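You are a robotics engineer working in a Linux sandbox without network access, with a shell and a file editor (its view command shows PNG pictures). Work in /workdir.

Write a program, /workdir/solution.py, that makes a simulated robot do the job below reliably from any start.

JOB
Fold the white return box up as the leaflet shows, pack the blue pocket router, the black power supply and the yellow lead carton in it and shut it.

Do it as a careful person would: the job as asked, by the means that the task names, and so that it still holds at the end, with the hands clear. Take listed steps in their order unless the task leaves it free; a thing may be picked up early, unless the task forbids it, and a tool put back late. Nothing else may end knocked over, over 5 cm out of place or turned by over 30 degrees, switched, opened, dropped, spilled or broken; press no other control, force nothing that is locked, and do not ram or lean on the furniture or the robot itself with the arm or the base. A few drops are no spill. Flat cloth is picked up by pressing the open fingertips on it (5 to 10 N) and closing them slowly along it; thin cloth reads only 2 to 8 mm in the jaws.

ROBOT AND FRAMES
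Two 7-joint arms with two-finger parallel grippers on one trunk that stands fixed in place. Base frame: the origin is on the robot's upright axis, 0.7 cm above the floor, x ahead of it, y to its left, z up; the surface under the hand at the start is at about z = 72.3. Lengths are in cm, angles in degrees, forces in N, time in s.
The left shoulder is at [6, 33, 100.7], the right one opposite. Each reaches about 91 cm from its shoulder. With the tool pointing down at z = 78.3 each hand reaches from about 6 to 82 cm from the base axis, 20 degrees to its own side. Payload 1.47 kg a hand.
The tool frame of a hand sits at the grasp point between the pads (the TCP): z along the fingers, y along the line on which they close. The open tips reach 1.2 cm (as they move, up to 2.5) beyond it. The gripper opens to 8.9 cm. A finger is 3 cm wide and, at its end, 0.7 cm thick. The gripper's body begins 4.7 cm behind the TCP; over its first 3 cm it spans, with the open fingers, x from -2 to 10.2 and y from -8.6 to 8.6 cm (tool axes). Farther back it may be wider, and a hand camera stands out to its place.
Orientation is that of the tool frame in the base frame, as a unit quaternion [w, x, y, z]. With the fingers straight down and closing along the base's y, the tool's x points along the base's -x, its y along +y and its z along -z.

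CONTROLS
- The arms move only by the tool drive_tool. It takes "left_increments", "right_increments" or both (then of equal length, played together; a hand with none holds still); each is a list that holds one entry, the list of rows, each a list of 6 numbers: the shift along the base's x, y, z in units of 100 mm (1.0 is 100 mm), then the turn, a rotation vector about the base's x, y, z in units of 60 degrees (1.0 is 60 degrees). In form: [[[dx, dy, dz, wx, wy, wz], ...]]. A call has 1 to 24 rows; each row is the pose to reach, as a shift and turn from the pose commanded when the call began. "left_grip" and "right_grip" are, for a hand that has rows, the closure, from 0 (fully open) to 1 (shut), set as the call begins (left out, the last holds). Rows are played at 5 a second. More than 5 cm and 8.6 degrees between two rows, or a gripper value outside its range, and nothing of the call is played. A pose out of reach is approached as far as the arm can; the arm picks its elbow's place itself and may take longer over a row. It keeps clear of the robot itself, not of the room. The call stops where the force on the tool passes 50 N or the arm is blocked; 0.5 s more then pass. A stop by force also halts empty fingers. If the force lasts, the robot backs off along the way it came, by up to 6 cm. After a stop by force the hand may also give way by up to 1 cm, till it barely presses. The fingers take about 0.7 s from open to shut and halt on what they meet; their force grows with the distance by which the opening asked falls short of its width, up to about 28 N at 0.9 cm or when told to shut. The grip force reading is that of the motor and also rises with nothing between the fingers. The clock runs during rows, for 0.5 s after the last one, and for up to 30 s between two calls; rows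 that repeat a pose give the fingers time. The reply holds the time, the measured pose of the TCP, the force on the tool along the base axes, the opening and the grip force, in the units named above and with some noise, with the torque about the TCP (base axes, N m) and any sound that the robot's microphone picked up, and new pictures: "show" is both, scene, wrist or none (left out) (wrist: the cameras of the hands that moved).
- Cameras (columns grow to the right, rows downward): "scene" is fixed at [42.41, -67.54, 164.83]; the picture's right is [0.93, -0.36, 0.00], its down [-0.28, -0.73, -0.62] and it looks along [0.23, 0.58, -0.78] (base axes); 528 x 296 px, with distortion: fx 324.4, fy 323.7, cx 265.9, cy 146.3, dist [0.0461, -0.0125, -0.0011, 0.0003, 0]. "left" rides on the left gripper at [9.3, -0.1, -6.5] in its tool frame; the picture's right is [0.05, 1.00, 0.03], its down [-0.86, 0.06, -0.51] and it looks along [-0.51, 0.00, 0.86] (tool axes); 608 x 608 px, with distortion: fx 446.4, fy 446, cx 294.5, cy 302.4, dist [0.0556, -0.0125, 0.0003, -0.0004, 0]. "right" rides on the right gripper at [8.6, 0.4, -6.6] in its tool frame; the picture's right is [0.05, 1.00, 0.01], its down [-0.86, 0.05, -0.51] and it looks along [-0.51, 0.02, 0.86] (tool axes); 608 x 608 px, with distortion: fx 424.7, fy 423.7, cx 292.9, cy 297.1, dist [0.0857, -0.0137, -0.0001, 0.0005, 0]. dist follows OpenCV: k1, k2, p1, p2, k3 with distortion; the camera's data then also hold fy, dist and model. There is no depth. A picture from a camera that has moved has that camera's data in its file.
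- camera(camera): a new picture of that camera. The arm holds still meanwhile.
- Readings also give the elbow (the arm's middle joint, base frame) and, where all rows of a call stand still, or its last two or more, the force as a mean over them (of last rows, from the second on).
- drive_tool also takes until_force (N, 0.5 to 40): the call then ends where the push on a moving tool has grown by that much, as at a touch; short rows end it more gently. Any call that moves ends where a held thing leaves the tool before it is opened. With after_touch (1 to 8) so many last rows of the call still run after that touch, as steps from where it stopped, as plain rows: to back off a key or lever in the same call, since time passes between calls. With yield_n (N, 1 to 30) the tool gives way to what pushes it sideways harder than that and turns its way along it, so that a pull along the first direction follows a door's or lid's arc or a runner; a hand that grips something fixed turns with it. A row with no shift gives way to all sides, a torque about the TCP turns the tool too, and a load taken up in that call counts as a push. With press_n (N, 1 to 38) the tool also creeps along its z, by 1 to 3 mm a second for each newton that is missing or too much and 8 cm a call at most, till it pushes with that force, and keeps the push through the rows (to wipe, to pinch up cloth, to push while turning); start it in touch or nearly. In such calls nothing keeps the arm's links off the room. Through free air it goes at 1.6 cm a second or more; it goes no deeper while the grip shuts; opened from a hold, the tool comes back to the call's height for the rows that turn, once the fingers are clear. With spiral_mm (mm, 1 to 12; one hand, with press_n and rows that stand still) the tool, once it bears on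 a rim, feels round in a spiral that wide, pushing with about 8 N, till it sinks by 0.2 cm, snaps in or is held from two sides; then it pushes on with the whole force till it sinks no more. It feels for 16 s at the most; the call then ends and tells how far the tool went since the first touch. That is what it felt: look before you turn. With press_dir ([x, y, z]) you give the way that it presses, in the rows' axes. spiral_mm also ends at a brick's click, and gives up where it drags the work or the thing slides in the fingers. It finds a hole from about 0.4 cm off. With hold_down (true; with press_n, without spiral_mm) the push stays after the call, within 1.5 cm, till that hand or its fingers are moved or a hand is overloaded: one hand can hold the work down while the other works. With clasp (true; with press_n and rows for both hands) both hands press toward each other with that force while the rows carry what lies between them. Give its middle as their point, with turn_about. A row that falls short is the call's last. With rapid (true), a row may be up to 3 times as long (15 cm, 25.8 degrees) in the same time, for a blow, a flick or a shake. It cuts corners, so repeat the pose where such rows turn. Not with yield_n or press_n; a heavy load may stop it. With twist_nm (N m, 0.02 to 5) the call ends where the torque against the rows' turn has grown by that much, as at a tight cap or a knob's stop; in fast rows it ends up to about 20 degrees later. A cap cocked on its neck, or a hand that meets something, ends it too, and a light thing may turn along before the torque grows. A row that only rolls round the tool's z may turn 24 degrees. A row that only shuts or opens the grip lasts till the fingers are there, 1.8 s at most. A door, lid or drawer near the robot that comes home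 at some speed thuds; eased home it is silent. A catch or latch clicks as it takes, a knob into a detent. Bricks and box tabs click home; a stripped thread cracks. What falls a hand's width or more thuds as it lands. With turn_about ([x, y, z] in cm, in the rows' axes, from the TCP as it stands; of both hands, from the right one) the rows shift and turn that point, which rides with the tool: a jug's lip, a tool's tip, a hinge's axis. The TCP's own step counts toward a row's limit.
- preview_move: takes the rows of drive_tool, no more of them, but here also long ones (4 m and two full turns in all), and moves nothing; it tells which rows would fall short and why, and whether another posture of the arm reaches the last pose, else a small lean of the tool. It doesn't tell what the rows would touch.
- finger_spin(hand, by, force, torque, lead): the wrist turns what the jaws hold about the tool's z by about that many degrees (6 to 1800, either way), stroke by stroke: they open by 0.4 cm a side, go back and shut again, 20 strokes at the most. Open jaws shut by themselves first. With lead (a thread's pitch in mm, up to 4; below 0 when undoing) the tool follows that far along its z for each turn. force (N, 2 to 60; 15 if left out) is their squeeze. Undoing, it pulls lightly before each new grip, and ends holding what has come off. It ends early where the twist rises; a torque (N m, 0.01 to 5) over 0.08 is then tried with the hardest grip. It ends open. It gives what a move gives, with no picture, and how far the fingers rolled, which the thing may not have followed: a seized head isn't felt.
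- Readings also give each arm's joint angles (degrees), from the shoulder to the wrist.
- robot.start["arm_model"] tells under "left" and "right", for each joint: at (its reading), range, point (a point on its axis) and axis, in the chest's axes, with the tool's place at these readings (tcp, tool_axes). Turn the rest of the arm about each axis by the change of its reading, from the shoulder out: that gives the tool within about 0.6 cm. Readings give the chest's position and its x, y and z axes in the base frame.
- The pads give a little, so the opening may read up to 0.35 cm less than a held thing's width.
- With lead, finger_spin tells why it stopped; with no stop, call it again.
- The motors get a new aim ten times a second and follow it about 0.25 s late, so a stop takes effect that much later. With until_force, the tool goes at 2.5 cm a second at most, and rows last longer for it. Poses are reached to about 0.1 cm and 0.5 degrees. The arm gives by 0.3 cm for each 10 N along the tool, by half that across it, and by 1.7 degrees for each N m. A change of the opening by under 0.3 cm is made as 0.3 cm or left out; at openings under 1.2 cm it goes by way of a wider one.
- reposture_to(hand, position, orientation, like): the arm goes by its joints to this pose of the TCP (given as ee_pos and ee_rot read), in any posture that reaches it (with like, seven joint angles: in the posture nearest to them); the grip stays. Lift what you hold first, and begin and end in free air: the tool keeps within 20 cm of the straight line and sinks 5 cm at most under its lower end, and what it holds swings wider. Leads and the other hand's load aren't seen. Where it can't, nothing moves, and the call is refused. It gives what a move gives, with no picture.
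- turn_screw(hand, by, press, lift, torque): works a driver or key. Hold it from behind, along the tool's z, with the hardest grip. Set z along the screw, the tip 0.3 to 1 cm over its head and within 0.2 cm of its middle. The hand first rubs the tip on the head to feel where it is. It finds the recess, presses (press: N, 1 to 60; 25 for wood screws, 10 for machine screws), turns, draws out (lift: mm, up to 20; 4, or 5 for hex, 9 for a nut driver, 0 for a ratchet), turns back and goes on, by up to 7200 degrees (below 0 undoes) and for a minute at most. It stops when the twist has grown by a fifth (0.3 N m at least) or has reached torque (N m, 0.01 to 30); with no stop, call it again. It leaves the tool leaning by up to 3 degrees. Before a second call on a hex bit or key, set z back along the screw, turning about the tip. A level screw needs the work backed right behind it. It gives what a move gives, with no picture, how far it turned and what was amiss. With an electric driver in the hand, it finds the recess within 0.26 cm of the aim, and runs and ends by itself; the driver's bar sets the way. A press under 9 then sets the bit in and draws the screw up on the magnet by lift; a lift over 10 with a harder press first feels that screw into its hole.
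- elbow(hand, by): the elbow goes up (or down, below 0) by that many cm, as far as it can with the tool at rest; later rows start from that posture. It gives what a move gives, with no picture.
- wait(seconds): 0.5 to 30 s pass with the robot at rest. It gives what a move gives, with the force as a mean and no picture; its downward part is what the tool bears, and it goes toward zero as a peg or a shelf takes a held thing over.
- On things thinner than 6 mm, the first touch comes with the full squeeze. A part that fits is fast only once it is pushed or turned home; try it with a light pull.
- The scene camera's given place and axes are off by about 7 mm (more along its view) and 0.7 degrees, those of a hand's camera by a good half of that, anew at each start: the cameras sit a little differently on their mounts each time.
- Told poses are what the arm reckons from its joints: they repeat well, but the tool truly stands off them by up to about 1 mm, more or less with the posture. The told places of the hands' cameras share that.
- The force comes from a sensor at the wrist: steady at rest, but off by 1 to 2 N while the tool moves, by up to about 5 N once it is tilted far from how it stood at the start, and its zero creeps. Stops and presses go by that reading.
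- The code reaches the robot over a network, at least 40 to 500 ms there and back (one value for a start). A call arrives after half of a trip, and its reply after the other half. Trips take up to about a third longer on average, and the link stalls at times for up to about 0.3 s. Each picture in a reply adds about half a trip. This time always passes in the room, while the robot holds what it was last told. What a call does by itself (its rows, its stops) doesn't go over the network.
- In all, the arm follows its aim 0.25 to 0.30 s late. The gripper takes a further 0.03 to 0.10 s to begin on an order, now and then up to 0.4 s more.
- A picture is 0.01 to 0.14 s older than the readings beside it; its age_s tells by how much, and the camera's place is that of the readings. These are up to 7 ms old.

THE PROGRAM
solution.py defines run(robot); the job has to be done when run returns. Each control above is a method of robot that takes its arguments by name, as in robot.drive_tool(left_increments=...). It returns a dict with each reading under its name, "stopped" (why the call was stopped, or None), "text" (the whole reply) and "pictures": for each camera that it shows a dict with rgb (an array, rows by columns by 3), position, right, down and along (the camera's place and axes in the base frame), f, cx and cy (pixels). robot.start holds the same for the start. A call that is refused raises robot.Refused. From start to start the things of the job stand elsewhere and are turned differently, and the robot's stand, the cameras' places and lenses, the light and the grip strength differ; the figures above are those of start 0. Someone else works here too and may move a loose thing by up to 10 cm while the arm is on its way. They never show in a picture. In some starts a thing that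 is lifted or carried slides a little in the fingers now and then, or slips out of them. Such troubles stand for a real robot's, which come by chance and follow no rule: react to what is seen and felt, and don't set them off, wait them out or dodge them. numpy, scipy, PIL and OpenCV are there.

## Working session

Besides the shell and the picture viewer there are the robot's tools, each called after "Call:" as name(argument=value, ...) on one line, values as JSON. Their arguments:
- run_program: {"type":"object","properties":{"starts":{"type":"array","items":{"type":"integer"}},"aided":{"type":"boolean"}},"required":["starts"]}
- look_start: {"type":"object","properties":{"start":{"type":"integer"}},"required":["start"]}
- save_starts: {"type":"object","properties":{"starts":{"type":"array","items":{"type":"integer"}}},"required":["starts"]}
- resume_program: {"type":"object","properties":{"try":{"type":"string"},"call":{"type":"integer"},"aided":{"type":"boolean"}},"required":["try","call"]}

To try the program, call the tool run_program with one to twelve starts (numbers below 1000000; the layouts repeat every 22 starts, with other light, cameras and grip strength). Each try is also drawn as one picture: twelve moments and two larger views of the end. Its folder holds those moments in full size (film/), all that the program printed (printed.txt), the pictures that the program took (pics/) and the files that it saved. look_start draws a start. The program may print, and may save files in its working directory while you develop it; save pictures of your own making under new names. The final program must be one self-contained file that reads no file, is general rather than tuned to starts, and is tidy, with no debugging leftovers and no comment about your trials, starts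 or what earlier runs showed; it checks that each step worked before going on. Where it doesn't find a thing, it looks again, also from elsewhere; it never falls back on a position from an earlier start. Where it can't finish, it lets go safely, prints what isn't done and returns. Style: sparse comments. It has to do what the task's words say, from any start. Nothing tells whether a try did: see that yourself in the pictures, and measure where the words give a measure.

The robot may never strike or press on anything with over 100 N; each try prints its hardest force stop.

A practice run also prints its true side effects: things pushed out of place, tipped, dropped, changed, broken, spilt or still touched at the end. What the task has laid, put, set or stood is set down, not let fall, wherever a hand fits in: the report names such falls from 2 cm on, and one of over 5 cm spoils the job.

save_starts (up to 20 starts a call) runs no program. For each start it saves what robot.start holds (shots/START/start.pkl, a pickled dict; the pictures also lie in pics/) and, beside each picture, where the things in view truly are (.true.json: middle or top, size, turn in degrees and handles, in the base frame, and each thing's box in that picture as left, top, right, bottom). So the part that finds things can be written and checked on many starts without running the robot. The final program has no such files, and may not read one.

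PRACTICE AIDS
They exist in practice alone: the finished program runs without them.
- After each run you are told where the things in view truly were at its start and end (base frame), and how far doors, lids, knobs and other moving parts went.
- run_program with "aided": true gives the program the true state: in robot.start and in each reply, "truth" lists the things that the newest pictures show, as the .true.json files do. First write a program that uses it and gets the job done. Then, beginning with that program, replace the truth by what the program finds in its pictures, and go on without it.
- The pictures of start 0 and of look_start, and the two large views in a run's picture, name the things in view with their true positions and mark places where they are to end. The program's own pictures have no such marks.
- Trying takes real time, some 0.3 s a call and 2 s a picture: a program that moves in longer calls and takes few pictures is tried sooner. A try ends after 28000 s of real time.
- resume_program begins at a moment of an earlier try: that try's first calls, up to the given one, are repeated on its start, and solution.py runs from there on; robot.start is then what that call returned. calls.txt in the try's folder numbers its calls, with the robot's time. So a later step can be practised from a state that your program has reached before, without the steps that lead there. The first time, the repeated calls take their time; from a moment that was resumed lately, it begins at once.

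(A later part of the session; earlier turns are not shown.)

Call:
run_program(starts=[310,311,314,315,316,317], aided=true)

```text
start 310: the program ran to its end; ended at 1017 s after 488 calls; force stops 0; side effects: none; picture: runs/070_start310/film.png
truly, at the start (base frame, cm): white return box middle [58.9, -15.7, 73.9], turned 30.0 degrees; blue pocket router middle [62.4, 25.1, 74.9], turned 30.0 degrees; white return box inside top [58.8, -15.5, 74.0], turned 30.0 degrees; black power supply middle [70.1, -54.4, 74.9], turned -107.0 degrees; yellow lead carton middle [56.9, -41.6, 74.8], turned -106.0 degrees; white return box left front ear middle [53.3, -31.2, 73.9], turned to -0.0 degrees (shut 90.0, open 0.0); white return box left lid wing middle [38.6, -3.3, 73.9], turned to 0.0 degrees (shut 90.0, open 0.0); white return box lid flap middle [44.0, 10.5, 73.9], turned to 0.0 degrees (shut 90.0, open 0.0); white return box lid middle [48.7, 2.2, 73.9], turned to 0.0 degrees (shut 90.0, open 0.0); white return box left back ear middle [42.8, -12.8, 73.9], turned to 0.0 degrees (shut 90.0, open 0.0); white return box back wall middle [53.7, -6.5, 73.9], turned to -0.0 degrees (shut 90.0, open 0.0); white return box left side middle [48.0, -21.9, 73.9], turned to 0.0 degrees (shut 90.0, open 0.0); white return box right lid wing middle [58.6, 8.1, 73.9], turned to 0.0 degrees (shut 90.0, open 0.0); white return box inner wall middle [66.7, -29.5, 73.9], turned to -0.0 degrees (shut 90.0, open 0.0); white return box wall top middle [65.4, -27.2, 73.9], turned to -0.0 degrees (shut 90.0, open 0.0); white return box front wall middle [64.1, -24.8, 73.9], turned to -0.0 degrees (shut 90.0, open 0.0)
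truly, at the end (base frame, cm): white return box wall top middle [55.7, -15.3, 78.6], turned to 88.9 degrees (shut 90.0, open 0.0); white return box front wall middle [55.7, -15.6, 76.3], turned to 89.4 degrees (shut 90.0, open 0.0); white return box inner wall middle [55.7, -14.9, 76.3], turned to 90.2 degrees (shut 90.0, open 0.0); white return box lid flap middle [55.7, -14.5, 76.0], turned to 85.9 degrees (shut 90.0, open 0.0); white return box lid middle [56.0, -6.8, 78.3], turned to 94.0 degrees (shut 90.0, open 0.0); white return box left lid wing middle [46.4, -6.7, 76.5], turned to 92.1 degrees (shut 90.0, open 0.0); white return box right lid wing middle [65.6, -7.4, 76.5], turned to 93.2 degrees (shut 90.0, open 0.0); white return box left side middle [45.8, -7.0, 76.3], turned to 89.6 degrees (shut 90.0, open 0.0); white return box right side middle [66.1, -7.8, 76.3], turned to 89.6 degrees (shut 90.0, open 0.0); white return box back wall middle [56.3, 0.8, 76.3], turned to 88.5 degrees (shut 90.0, open 0.0); box leaflet middle [93.9, -10.7, 87.0], turned -85.0 degrees
truly, parts that move: white return box left front ear turns from 90 (shut) to 0 (open) degrees: -0 at the start, -38.6 to 158.7 on the way, 89.6 at the end; white return box left lid wing turns from 90 (shut) to 0 (open) degrees: 0 at the start, 0 to 167 on the way, 92.1 at the end; white return box lid flap turns from 90 (shut) to 0 (open) degrees: 0 at the start, 0 to 121.5 on the way, 85.9 at the end; white return box lid turns from 90 (shut) to 0 (open) degrees: 0 at the start, -0.7 to 94 on the way, 94 at the end; white return box left back ear turns from 90 (shut) to 0 (open) degrees: 0 at the start, -38.6 to 157.4 on the way, 89.5 at the end; white return box back wall turns from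 90 (shut) to 0 (open) degrees: -0 at the start, -0 to 90.5 on the way, 88.5 at the end; white return box left side turns from 90 (shut) to 0 (open) degrees: 0 at the start, 0 to 149 on the way, 89.6 at the end; white return box right lid wing turns from 90 (shut) to 0 (open) degrees: 0 at the start, 0 to 169.3 on the way, 93.2 at the end

start 311: the program ran to its end; ended at 927 s after 450 calls; force stops 0; side effects: none; picture: runs/070_start311/film.png
truly, at the start (base frame, cm): white return box middle [62.9, -12.5, 73.0], turned 8.0 degrees; blue pocket router middle [71.6, 35.0, 73.9], turned -134.0 degrees; white return box inside top [62.9, -12.3, 73.1], turned 8.0 degrees; black power supply middle [59.9, -48.6, 73.9], turned 55.0 degrees; yellow lead carton middle [61.0, -36.1, 73.9], turned -91.0 degrees; white return box left lid wing middle [48.5, 6.5, 73.0], turned to 0.0 degrees (shut 90.0, open 0.0); white return box left front ear middle [52.1, -24.9, 73.0], turned to -0.0 degrees (shut 90.0, open 0.0); white return box left back ear middle [49.0, -3.9, 73.0], turned to 0.0 degrees (shut 90.0, open 0.0); white return box lid flap middle [58.5, 17.3, 73.0], turned to 0.0 degrees (shut 90.0, open 0.0); white return box lid middle [59.9, 7.8, 73.0], turned to 0.0 degrees (shut 90.0, open 0.0); white return box inner wall middle [65.2, -28.2, 73.0], turned to 0.0 degrees (shut 90.0, open 0.0); white return box wall top middle [64.8, -25.5, 73.0], turned to -0.0 degrees (shut 90.0, open 0.0); white return box left side middle [50.5, -14.3, 73.0], turned to 0.0 degrees (shut 90.0, open 0.0); white return box front wall middle [64.4, -22.9, 73.0], turned to -0.0 degrees (shut 90.0, open 0.0); white return box back wall middle [61.4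, -2.1, 73.0], turned to -0.0 degrees (shut 90.0, open 0.0); white return box right lid wing middle [71.3, 9.8, 73.0], turned to 0.0 degrees (shut 90.0, open 0.0)
truly, at the end (base frame, cm): white return box middle [56.0, -7.2, 73.0], turned -4.0 degrees; white return box inside top [56.0, -7.0, 73.1], turned -4.0 degrees; white return box wall top middle [55.5, -15.0, 77.7], turned to 89.4 degrees (shut 90.0, open 0.0); white return box front wall middle [55.5, -15.4, 75.3], turned to 89.4 degrees (shut 90.0, open 0.0); white return box inner wall middle [55.5, -14.7, 75.4], turned to 89.7 degrees (shut 90.0, open 0.0); white return box lid flap middle [55.6, -14.3, 75.1], turned to 86.2 degrees (shut 90.0, open 0.0); white return box lid middle [56.0, -6.6, 77.3], turned to 93.8 degrees (shut 90.0, open 0.0); white return box left lid wing middle [46.4, -6.2, 75.5], turned to 93.3 degrees (shut 90.0, open 0.0); white return box right lid wing middle [65.6, -7.4, 75.5], turned to 93.6 degrees (shut 90.0, open 0.0); white return box left side middle [45.8, -6.6, 75.3], turned to 89.5 degrees (shut 90.0, open 0.0); white return box right side middle [66.1, -7.8, 75.3], turned to 89.5 degrees (shut 90.0, open 0.0); white return box back wall middle [56.5, 1.0, 75.3], turned to 88.7 degrees (shut 90.0, open 0.0)
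truly, parts that move: white return box left lid wing turns from 90 (shut) to 0 (open) degrees: 0 at the start, 0 to 169.9 on the way, 93.3 at the end; white return box left front ear turns from 90 (shut) to 0 (open) degrees: -0 at the start, -37.3 to 157.9 on the way, 89.6 at the end; white return box left back ear turns from 90 (shut) to 0 (open) degrees: 0 at the start, -37.2 to 155.9 on the way, 89.5 at the end; white return box lid flap turns from 90 (shut) to 0 (open) degrees: 0 at the start, 0 to 125.4 on the way, 86.2 at the end; white return box lid turns from 90 (shut) to 0 (open) degrees: 0 at the start, -0.7 to 93.8 on the way, 93.8 at the end; white return box inner wall turns from 90 (shut) to 0 (open) degrees: 0 at the start, 0 to 108.5 on the way, 89.7 at the end; white return box wall top turns from 90 (shut) to 0 (open) degrees: -0 at the start, -0.1 to 98.1 on the way, 89.4 at the end; white return box left side turns from 90 (shut) to 0 (open) degrees: 0 at the start, 0 to 148.7 on the way, 89.5 at the end

start 314: the program ran to its end; ended at 1069 s after 486 calls; force stops 0; side effects: none; picture: runs/070_start314/film.png
truly, at the start (base frame, cm): white return box middle [58.2, -16.5, 72.4], turned 2.0 degrees; blue pocket router middle [55.6, -46.1, 73.5], turned -112.0 degrees; white return box inside top [58.2, -16.3, 72.6], turned 2.0 degrees; black power supply middle [45.5, -46.4, 73.5], turned 20.0 degrees; yellow lead carton middle [67.8, 24.7, 73.4], turned 102.0 degrees; white return box left front ear middle [46.1, -27.7, 72.4], turned to -0.0 degrees (shut 90.0, open 0.0); white return box lid middle [57.5, 4.0, 72.4], turned to 0.0 degrees (shut 90.0, open 0.0); white return box left lid wing middle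 [46.0, 3.9, 72.4], turned to 0.0 degrees (shut 90.0, open 0.0); white return box back wall middle [57.8, -6.0, 72.4], turned to -0.0 degrees (shut 90.0, open 0.0); white return box lid flap middle [57.1, 13.6, 72.4], turned to 0.0 degrees (shut 90.0, open 0.0); white return box left back ear middle [45.3, -6.5, 72.4], turned to 0.0 degrees (shut 90.0, open 0.0); white return box inner wall middle [58.8, -32.3, 72.4], turned to 0.0 degrees (shut 90.0, open 0.0); white return box wall top middle [58.7, -29.7, 72.4], turned to -0.0 degrees (shut 90.0, open 0.0); white return box front wall middle [58.6, -27.0, 72.4], turned to -0.0 degrees (shut 90.0, open 0.0); white return box right lid wing middle [69.0, 4.8, 72.4], turned to 0.0 degrees (shut 90.0, open 0.0); white return box left side middle [45.7, -16.9, 72.4], turned to 0.0 degrees (shut 90.0, open 0.0)
truly, at the end (base frame, cm): white return box inside top [50.1, -8.9, 72.6], turned -5.0 degrees; white return box wall top middle [49.4, -16.9, 77.1], turned to 88.5 degrees (shut 90.0, open 0.0); white return box front wall middle [49.4, -17.2, 74.8], turned to 89.4 degrees (shut 90.0, open 0.0); white return box inner wall middle [49.4, -16.5, 74.8], turned to 90.7 degrees (shut 90.0, open 0.0); white return box lid flap middle [49.5, -16.1, 74.5], turned to 86.7 degrees (shut 90.0, open 0.0); white return box lid middle [50.1, -8.5, 76.8], turned to 93.3 degrees (shut 90.0, open 0.0); white return box right lid wing middle [59.6, -9.6, 75.0], turned to 94.1 degrees (shut 90.0, open 0.0); white return box left lid wing middle [40.6, -7.9, 75.0], turned to 94.2 degrees (shut 90.0, open 0.0); white return box right side middle [60.2, -10.0, 74.8], turned to 89.5 degrees (shut 90.0, open 0.0); white return box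 left side middle [40.0, -8.2, 74.8], turned to 89.5 degrees (shut 90.0, open 0.0); white return box back wall middle [50.8, -0.9, 74.8], turned to 89.2 degrees (shut 90.0, open 0.0)
truly, parts that move: white return box left front ear turns from 90 (shut) to 0 (open) degrees: -0 at the start, -34.6 to 158.4 on the way, 89.6 at the end; white return box lid turns from 90 (shut) to 0 (open) degrees: 0 at the start, -0.8 to 93.3 on the way, 93.3 at the end; white return box left lid wing turns from 90 (shut) to 0 (open) degrees: 0 at the start, 0 to 169.9 on the way, 94.2 at the end; white return box back wall turns from 90 (shut) to 0 (open) degrees: -0 at the start, -0 to 90.5 on the way, 89.2 at the end; white return box lid flap turns from 90 (shut) to 0 (open) degrees: 0 at the start, 0 to 121.1 on the way, 86.7 at the end; white return box left back ear turns from 90 (shut) to 0 (open) degrees: 0 at the start, -34.6 to 157 on the way, 89.5 at the end; white return box inner wall turns from 90 (shut) to 0 (open) degrees: 0 at the start, 0 to 108.4 on the way, 90.7 at the end; white return box wall top turns from 90 (shut) to 0 (open) degrees: -0 at the start, -0.1 to 98.2 on the way, 88.5 at the end

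start 315: the program ran to its end; ended at 1025 s after 475 calls; force stops 0; side effects: none; picture: runs/070_start315/film.png
truly, at the start (base frame, cm): white return box middle [55.1, -11.3, 72.9], turned 3.0 degrees; blue pocket router middle [51.0, -36.8, 73.8], turned 72.0 degrees; white return box inside top [55.1, -11.1, 73.1], turned 3.0 degrees; black power supply middle [58.2, 32.3, 73.9], turned -36.0 degrees; yellow lead carton middle [66.0, -35.7, 73.9], turned 14.0 degrees; white return box left lid wing middle [42.6, 8.9, 72.9], turned to 0.0 degrees (shut 90.0, open 0.0); white return box inner wall middle [55.9, -27.1, 72.9], turned to 0.0 degrees (shut 90.0, open 0.0); white return box lid middle [54.1, 9.2, 72.9], turned to 0.0 degrees (shut 90.0, open 0.0); white return box left back ear middle [42.1, -1.5, 72.9], turned to 0.0 degrees (shut 90.0, open 0.0); white return box left front ear middle [43.2, -22.7, 72.9], turned to -0.0 degrees (shut 90.0, open 0.0); white return box wall top middle [55.8, -24.5, 72.9], turned to -0.0 degrees (shut 90.0, open 0.0); white return box back wall middle [54.6, -0.8, 72.9], turned to -0.0 degrees (shut 90.0, open 0.0); white return box front wall middle [55.7, -21.8, 72.9], turned to -0.0 degrees (shut 90.0, open 0.0); white return box lid flap middle [53.6, 18.7, 72.9], turned to 0.0 degrees (shut 90.0, open 0.0); white return box left side middle [42.6, -12.0, 72.9], turned to 0.0 degrees (shut 90.0, open 0.0); white return box right lid wing middle [65.6, 10.1, 72.9], turned to 0.0 degrees (shut 90.0, open 0.0)
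truly, at the end (base frame, cm): white return box inside top [51.7, -9.2, 73.1], turned 2.0 degrees; white return box wall top middle [51.9, -17.3, 77.7], turned to 88.7 degrees (shut 90.0, open 0.0); white return box front wall middle [51.9, -17.6, 75.3], turned to 89.4 degrees (shut 90.0, open 0.0); white return box inner wall middle [51.9, -16.9, 75.4], turned to 90.4 degrees (shut 90.0, open 0.0); white return box lid flap middle [51.9, -16.4, 75.1], turned to 85.1 degrees (shut 90.0, open 0.0); white return box lid middle [51.7, -8.7, 77.3], turned to 94.7 degrees (shut 90.0, open 0.0); white return box right lid wing middle [61.2, -8.7, 75.5], turned to 94.5 degrees (shut 90.0, open 0.0); white return box left lid wing middle [42.1, -9.3, 75.5], turned to 93.7 degrees (shut 90.0, open 0.0); white return box right side middle [61.9, -9.1, 75.3], turned to 89.6 degrees (shut 90.0, open 0.0); white return box left side middle [41.5, -9.7, 75.3], turned to 89.6 degrees (shut 90.0, open 0.0); white return box back wall middle [51.4, -1.2, 75.3], turned to 87.8 degrees (shut 90.0, open 0.0); box leaflet middle [87.7, -11.9, 86.1], turned -84.0 degrees
truly, parts that move: white return box left lid wing turns from 90 (shut) to 0 (open) degrees: 0 at the start, 0 to 169.6 on the way, 93.7 at the end; white return box inner wall turns from 90 (shut) to 0 (open) degrees: 0 at the start, 0 to 108.5 on the way, 90.4 at the end; white return box lid turns from 90 (shut) to 0 (open) degrees: 0 at the start, -0.8 to 94.7 on the way, 94.7 at the end; white return box left back ear turns from 90 (shut) to 0 (open) degrees: 0 at the start, -37.9 to 156.7 on the way, 89.4 at the end; white return box left front ear turns from 90 (shut) to 0 (open) degrees: -0 at the start, -37.9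 to 158.2 on the way, 89.6 at the end; white return box wall top turns from 90 (shut) to 0 (open) degrees: -0 at the start, -0.1 to 98.2 on the way, 88.7 at the end; white return box back wall turns from 90 (shut) to 0 (open) degrees: -0 at the start, -0 to 90.5 on the way, 87.8 at the end; white return box front wall turns from 90 (shut) to 0 (open) degrees: -0 at the start, -0 to 90.6 on the way, 89.4 at the end

start 316: the program ran to its end; ended at 1072 s after 462 calls; force stops 0; side effects: none; picture: runs/070_start316/film.png
truly, at the start (base frame, cm): white return box middle [60.7, -5.0, 73.5], turned 49.0 degrees; blue pocket router middle [49.4, -42.2, 74.4], turned -20.0 degrees; white return box inside top [60.5, -4.8, 73.7], turned 49.0 degrees; black power supply middle [74.1, -37.8, 74.5], turned 156.0 degrees; yellow lead carton middle [53.2, 36.9, 74.5], turned -23.0 degrees; white return box left front ear middle [60.6, -21.4, 73.5], turned to -0.0 degrees (shut 90.0, open 0.0); white return box lid flap middle [37.9, 14.7, 73.5], turned to 0.0 degrees (shut 90.0, open 0.0); white return box lid middle [45.1, 8.4, 73.5], turned to -0.0 degrees (shut 90.0, open 0.0); white return box right lid wing middle [52.4, 17.4, 73.5], turned to 0.0 degrees (shut 90.0, open 0.0); white return box left side middle [52.5, -14.4, 73.5], turned to 0.0 degrees (shut 90.0, open 0.0); white return box back wall middle [52.7, 1.9, 73.5], turned to -0.0 degrees (shut 90.0, open 0.0); white return box left lid wing middle [37.4, -0.1, 73.5], turned to 0.0 degrees (shut 90.0, open 0.0); white return box right back ear middle [60.9, 11.3, 73.5], turned to 0.0 degrees (shut 90.0, open 0.0); white return box wall top middle [70.7, -13.6, 73.5],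 turned to -0.0 degrees (shut 90.0, open 0.0); white return box front wall middle [68.6, -11.8, 73.5], turned to -0.0 degrees (shut 90.0, open 0.0); white return box inner wall middle [72.7, -15.3, 73.5], turned to -0.0 degrees (shut 90.0, open 0.0)
truly, at the end (base frame, cm): white return box wall top middle [52.0, -17.0, 78.2], turned to 90.0 degrees (shut 90.0, open 0.0); white return box front wall middle [52.0, -17.4, 75.9], turned to 89.4 degrees (shut 90.0, open 0.0); white return box inner wall middle [52.0, -16.7, 75.9], turned to 89.2 degrees (shut 90.0, open 0.0); white return box lid flap middle [52.0, -16.3, 75.6], turned to 86.3 degrees (shut 90.0, open 0.0); white return box lid middle [51.8, -8.6, 77.9], turned to 93.6 degrees (shut 90.0, open 0.0); white return box left lid wing middle [42.2, -9.0, 76.1], turned to 92.5 degrees (shut 90.0, open 0.0); white return box right lid wing middle [61.4, -8.7, 76.1], turned to 95.0 degrees (shut 90.0, open 0.0); white return box left side middle [41.7, -9.4, 75.9], turned to 89.5 degrees (shut 90.0, open 0.0); white return box right side middle [62.0, -9.0, 75.9], turned to 89.5 degrees (shut 90.0, open 0.0); white return box back wall middle [51.7, -1.0, 75.9], turned to 88.8 degrees (shut 90.0, open 0.0)
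truly, parts that move: white return box left front ear turns from 90 (shut) to 0 (open) degrees: -0 at the start, -35.4 to 158.7 on the way, 89.6 at the end; white return box lid flap turns from 90 (shut) to 0 (open) degrees: 0 at the start, 0 to 121.7 on the way, 86.3 at the end; white return box lid turns from 90 (shut) to 0 (open) degrees: -0 at the start, -0.7 to 93.6 on the way, 93.6 at the end; white return box right lid wing turns from 90 (shut) to 0 (open) degrees: 0 at the start, 0 to 171.2 on the way, 95 at the end; white return box left side turns from 90 (shut) to 0 (open) degrees: 0 at the start, 0 to 148.2 on the way, 89.5 at the end; white return box back wall turns from 90 (shut) to 0 (open) degrees: -0 at the start, -0 to 90.5 on the way, 88.8 at the end; white return box left lid wing turns from 90 (shut) to 0 (open) degrees: 0 at the start, 0 to 166.6 on the way, 92.5 at the end; white return box right back ear turns from 90 (shut) to 0 (open) degrees: 0 at the start, -27.9 to 155.3 on the way, 89.5 at the end

start 317: the program ran to its end; ended at 968 s after 489 calls; force stops 0; side effects: none; picture: runs/070_start317/film.png
truly, at the start (base frame, cm): white return box middle [54.3, -19.3, 73.4], turned 3.0 degrees; blue pocket router middle [72.1, -45.5, 74.4], turned 119.0 degrees; white return box inside top [54.3, -19.1, 73.5], turned 3.0 degrees; black power supply middle [55.4, 20.3, 74.4], turned 118.0 degrees; yellow lead carton middle [74.2, -36.2, 74.3], turned 85.0 degrees; white return box lid middle [53.1, 1.2, 73.4], turned to 0.0 degrees (shut 90.0, open 0.0); white return box right lid wing middle [64.6, 2.2, 73.4], turned to 0.0 degrees (shut 90.0, open 0.0); white return box lid flap middle [52.6,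 10.7, 73.4], turned to 0.0 degrees (shut 90.0, open 0.0); white return box back wall middle [53.7, -8.8, 73.4], turned to -0.0 degrees (shut 90.0, open 0.0); white return box right back ear middle [66.2, -8.1, 73.4], turned to 0.0 degrees (shut 90.0, open 0.0); white return box left lid wing middle [41.6, 0.8, 73.4], turned to 0.0 degrees (shut 90.0, open 0.0); white return box left back ear middle [41.2, -9.6, 73.4], turned to 0.0 degrees (shut 90.0, open 0.0); white return box left front ear middle [42.5, -30.7, 73.4], turned to -0.0 degrees (shut 90.0, open 0.0); white return box right side middle [66.8, -18.5, 73.4], turned to 0.0 degrees (shut 90.0, open 0.0); white return box left side middle [41.8, -20.0, 73.4], turned to 0.0 degrees (shut 90.0, open 0.0); white return box wall top middle [55.1, -32.5, 73.4], turned to -0.0 degrees (shut 90.0, open 0.0)
truly, at the end (base frame, cm): white return box inside top [52.4, -9.2, 73.5], turned -1.0 degrees; white return box wall top middle [52.3, -17.2, 78.1], turned to 89.3 degrees (shut 90.0, open 0.0); white return box front wall middle [52.3, -17.5, 75.7], turned to 89.4 degrees (shut 90.0, open 0.0); white return box inner wall middle [52.3, -16.8, 75.8], turned to 89.8 degrees (shut 90.0, open 0.0); white return box lid flap middle [52.3, -16.4, 75.5], turned to 86.7 degrees (shut 90.0, open 0.0); white return box lid middle [52.4, -8.8, 77.7], turned to 93.3 degrees (shut 90.0, open 0.0); white return box left lid wing middle [42.7, -8.9, 75.9], turned to 92.2 degrees (shut 90.0, open 0.0); white return box right lid wing middle [62.0, -9.1, 75.9], turned to 92.8 degrees (shut 90.0, open 0.0); white return box left side middle [42.2, -9.2, 75.7], turned to 89.5 degrees (shut 90.0, open 0.0); white return box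 right side middle [62.5, -9.5, 75.7], turned to 89.5 degrees (shut 90.0, open 0.0); white return box back wall middle [52.5, -1.1, 75.7], turned to 89.1 degrees (shut 90.0, open 0.0); box leaflet middle [89.4, -9.9, 86.5], turned -93.0 degrees
truly, parts that move: white return box lid turns from 90 (shut) to 0 (open) degrees: 0 at the start, -0.8 to 93.3 on the way, 93.3 at the end; white return box right lid wing turns from 90 (shut) to 0 (open) degrees: 0 at the start, 0 to 169.8 on the way, 92.8 at the end; white return box lid flap turns from 90 (shut) to 0 (open) degrees: 0 at the start, 0 to 122.6 on the way, 86.7 at the end; white return box back wall turns from 90 (shut) to 0 (open) degrees: -0 at the start, -0 to 90.5 on the way, 89.1 at the end; white return box right back ear turns from 90 (shut) to 0 (open) degrees: 0 at the start, -27.9 to 154.8 on the way, 89.5 at the end; white return box left lid wing turns from 90 (shut) to 0 (open) degrees: 0 at the start, 0 to 168.7 on the way, 92.2 at the end; white return box left back ear turns from 90 (shut) to 0 (open) degrees: 0 at the start, -36.5 to 157.7 on the way, 89.5 at the end; white return box left front ear turns from 90 (shut) to 0 (open) degrees: -0 at the start, -36.5 to 157.6 on the way, 89.6 at the end
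```

```bash
cd /workdir; ./M 070 | cut -c1-1500; cat runs/070_start*/printed.txt
```

```text
## 070_start310 | 21 survey (58.8,-15.6,119.7) 
 edge [45.8 0. 73.77] -3.9
 | 78 lay_out (56.3,-8.4,94.6) ; 87 (56.0,-7.2,87.9) | 116 fold_sides side+ 88 ; 136 side- 88 | 151 fold_ear fear+ 81 ; 159 fear- 81 ; 180 bear+ 86 ; 188 bear- 85 | 214 fold_front top 12 CLICKCLICK ; 250 front 90 top 90 | 268 loosen_back back 21 | 289 raise_back q.42 back 14 lid 24/-1 | 297 hold q.62 base 14 | 313 fold_wings q.63 base 22 wing+ 93 | 320 lid_pinned base 32 | 338 fold_wings q.65 wing- 92 | 369 fold_flap flap 74/66 | 382 rock_forward q.62 base 0 back 34 flap 67 ; 389 q.63 | 413 pack q.60 ; 435 q.61 ; 458 q.65 | 486 shut_lid q.39 back 90 lid 89/94 flap 63/86
## 070_start311 | 21 survey (62.8,-12.5,98.2) 
 edge [45.2 0. 72.76] -3.9
 | 41 lay_out (56.9,-7.7,88.0) ; 50 (55.9,-7.1,86.4) | 79 fold_sides side+ 87 ; 99 side- 88 | 114 fold_ear fear+ 81 ; 122 fear- 81 ; 143 bear+ 86 ; 151 bear- 83 | 178 fold_front top 9 CLICKCLICK ; 213 front 90 top 90 | 231 loosen_back top 90 back 21 | 252 raise_back q.60 back 33 | 260 hold base 32 | 276 fold_wings wing+ 93 ; 301 wing- 93 | 331 fold_flap flap 74/67 | 344 rock_forward q.34 base 0 back 34 flap 68 ; 351 q.61 top 90 | 375 pack q.59 ; 397 q.60 ; 420 q.59 | 448 shut_lid q.52 back 90 lid 91 flap 67/86
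## 070_start314 | 21 survey (58.2,-16.4,92.1) 
 edge [39.8 0. 72.29] -5.3
 | 60 lay_out (51.3,-9.7,86.0) ; 69 (50.3,-9.1,85.0) | 98 fold_sides side+ 87 ; 118 side- 88 | 133 fold_ear fear+ 82 ; 141 fear- 84 ; 162 bear+ 84 ; 170 bear- 84 | 196 fold_front top 0/9 | 203 hold bear- 87/82 | 216 fold_front top 10 CLICKCLICK ; 250 front 90 top 90 | 268 loosen_back q.64 back 21 | 289 raise_back q.60 back 34 | 297 hold base 32 | 313 fold_wings wing+ 93 ; 338 wing- 111/94 | 368 fold_flap flap 66 | 381 rock_forward q.51 base 0 back 33 ; 388 q.34 | 410 pack q.31 wing- 117/94 ; 432 q.30 ; 456 q.34 | 484 shut_lid q.60 back 89 lid 92 flap 67/87
## 070_start315 | 21 survey (55.1,-11.3,92.8) 
 edge [39.8 0. 72.76] 1.6
 | 58 lay_out (51.7,-9.2,91.8) | 103 fold_sides side+ 87 ; 123 side- 88 | 138 fold_ear fear+ 81 ; 146 fear- 81 ; 167 bear+ 83 ; 178 bear- 84 | 204 fold_front top 13 CLICKCLICK ; 239 front 90 top 90 | 246 hold q.34 | 257 loosen_back top 90/85 back 21 | 278 raise_back q.61 back 35 | 286 hold base 32 | 301 fold_wings wing+ 94 ; 326 wing- 93 | 356 fold_flap flap 66 | 369 rock_forward q.63 base 0 back 33 ; 376 q.63 top 90 | 398 pack q.64 ; 422 q.62 ; 445 q.61 | 473 shut_lid q.60 back 89 lid 92 flap 65/85
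## 070_start316 | 21 survey (60.5,-4.9,139.3) 
 edge [40.6 0. 73.39] 0.7
 | 42 lay_out (53.9,-9.5,103.1) ; 51 (52.2,-9.1,93.3) ; 60 (51.9,-9.1,91.2) | 88 fold_sides side+ 87 ; 108 side- 88 | 123 fold_ear fear+ 81 ; 131 fear- 82 ; 152 bear+ 86 ; 163 bear- 86 | 189 fold_front top 9 CLICKCLICK ; 223 front 90 top 90 | 241 loosen_back q.64 back 20 | 262 raise_back q.65 back 35 | 270 hold base 32 | 286 fold_wings wing+ 94 ; 311 wing- 92 | 342 fold_flap flap 67 | 355 rock_forward q.59 base 0 back 33 ; 362 q.59 | 385 pack q.58 ; 408 q.59 ; 432 q.58 | 460 shut_lid q.34 back 89 lid 92 flap 66/86
## 070_start317 | 21 survey (54.4,-19.2,93.4) 
 edge [41.4 0. 73.27] -0.5
 | 76 lay_out (52.9,-10.1,90.1) ; 85 (52.4,-9.1,89.5) | 114 fold_sides side+ 87 ; 134 side- 88 | 149 fold_ear fear+ 81 ; 157 fear- 80 ; 178 bear+ 82 ; 189 bear- 83 | 216 fold_front top 15/8 inner 0/5 CLICKCLICK ; 252 front 90 top 90 | 270 loosen_back q.62 top 90/78 inner 90/101 back 20 | 291 raise_back q.42 back 14 lid 24/-1 | 299 hold base 14 | 315 fold_wings base 18 wing+ 92 | 322 lid_pinned base 31 | 340 fold_wings wing- 92 | 370 fold_flap flap 75/65 | 383 rock_forward q.59 base 0 back 33 flap 66 ; 390 q.61 top 90 | 412 pack q.63 ; 435 q.60 ; 459 q.62 | 487 shut_lid q.61 back 89 lid 92 flap 66/87
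```

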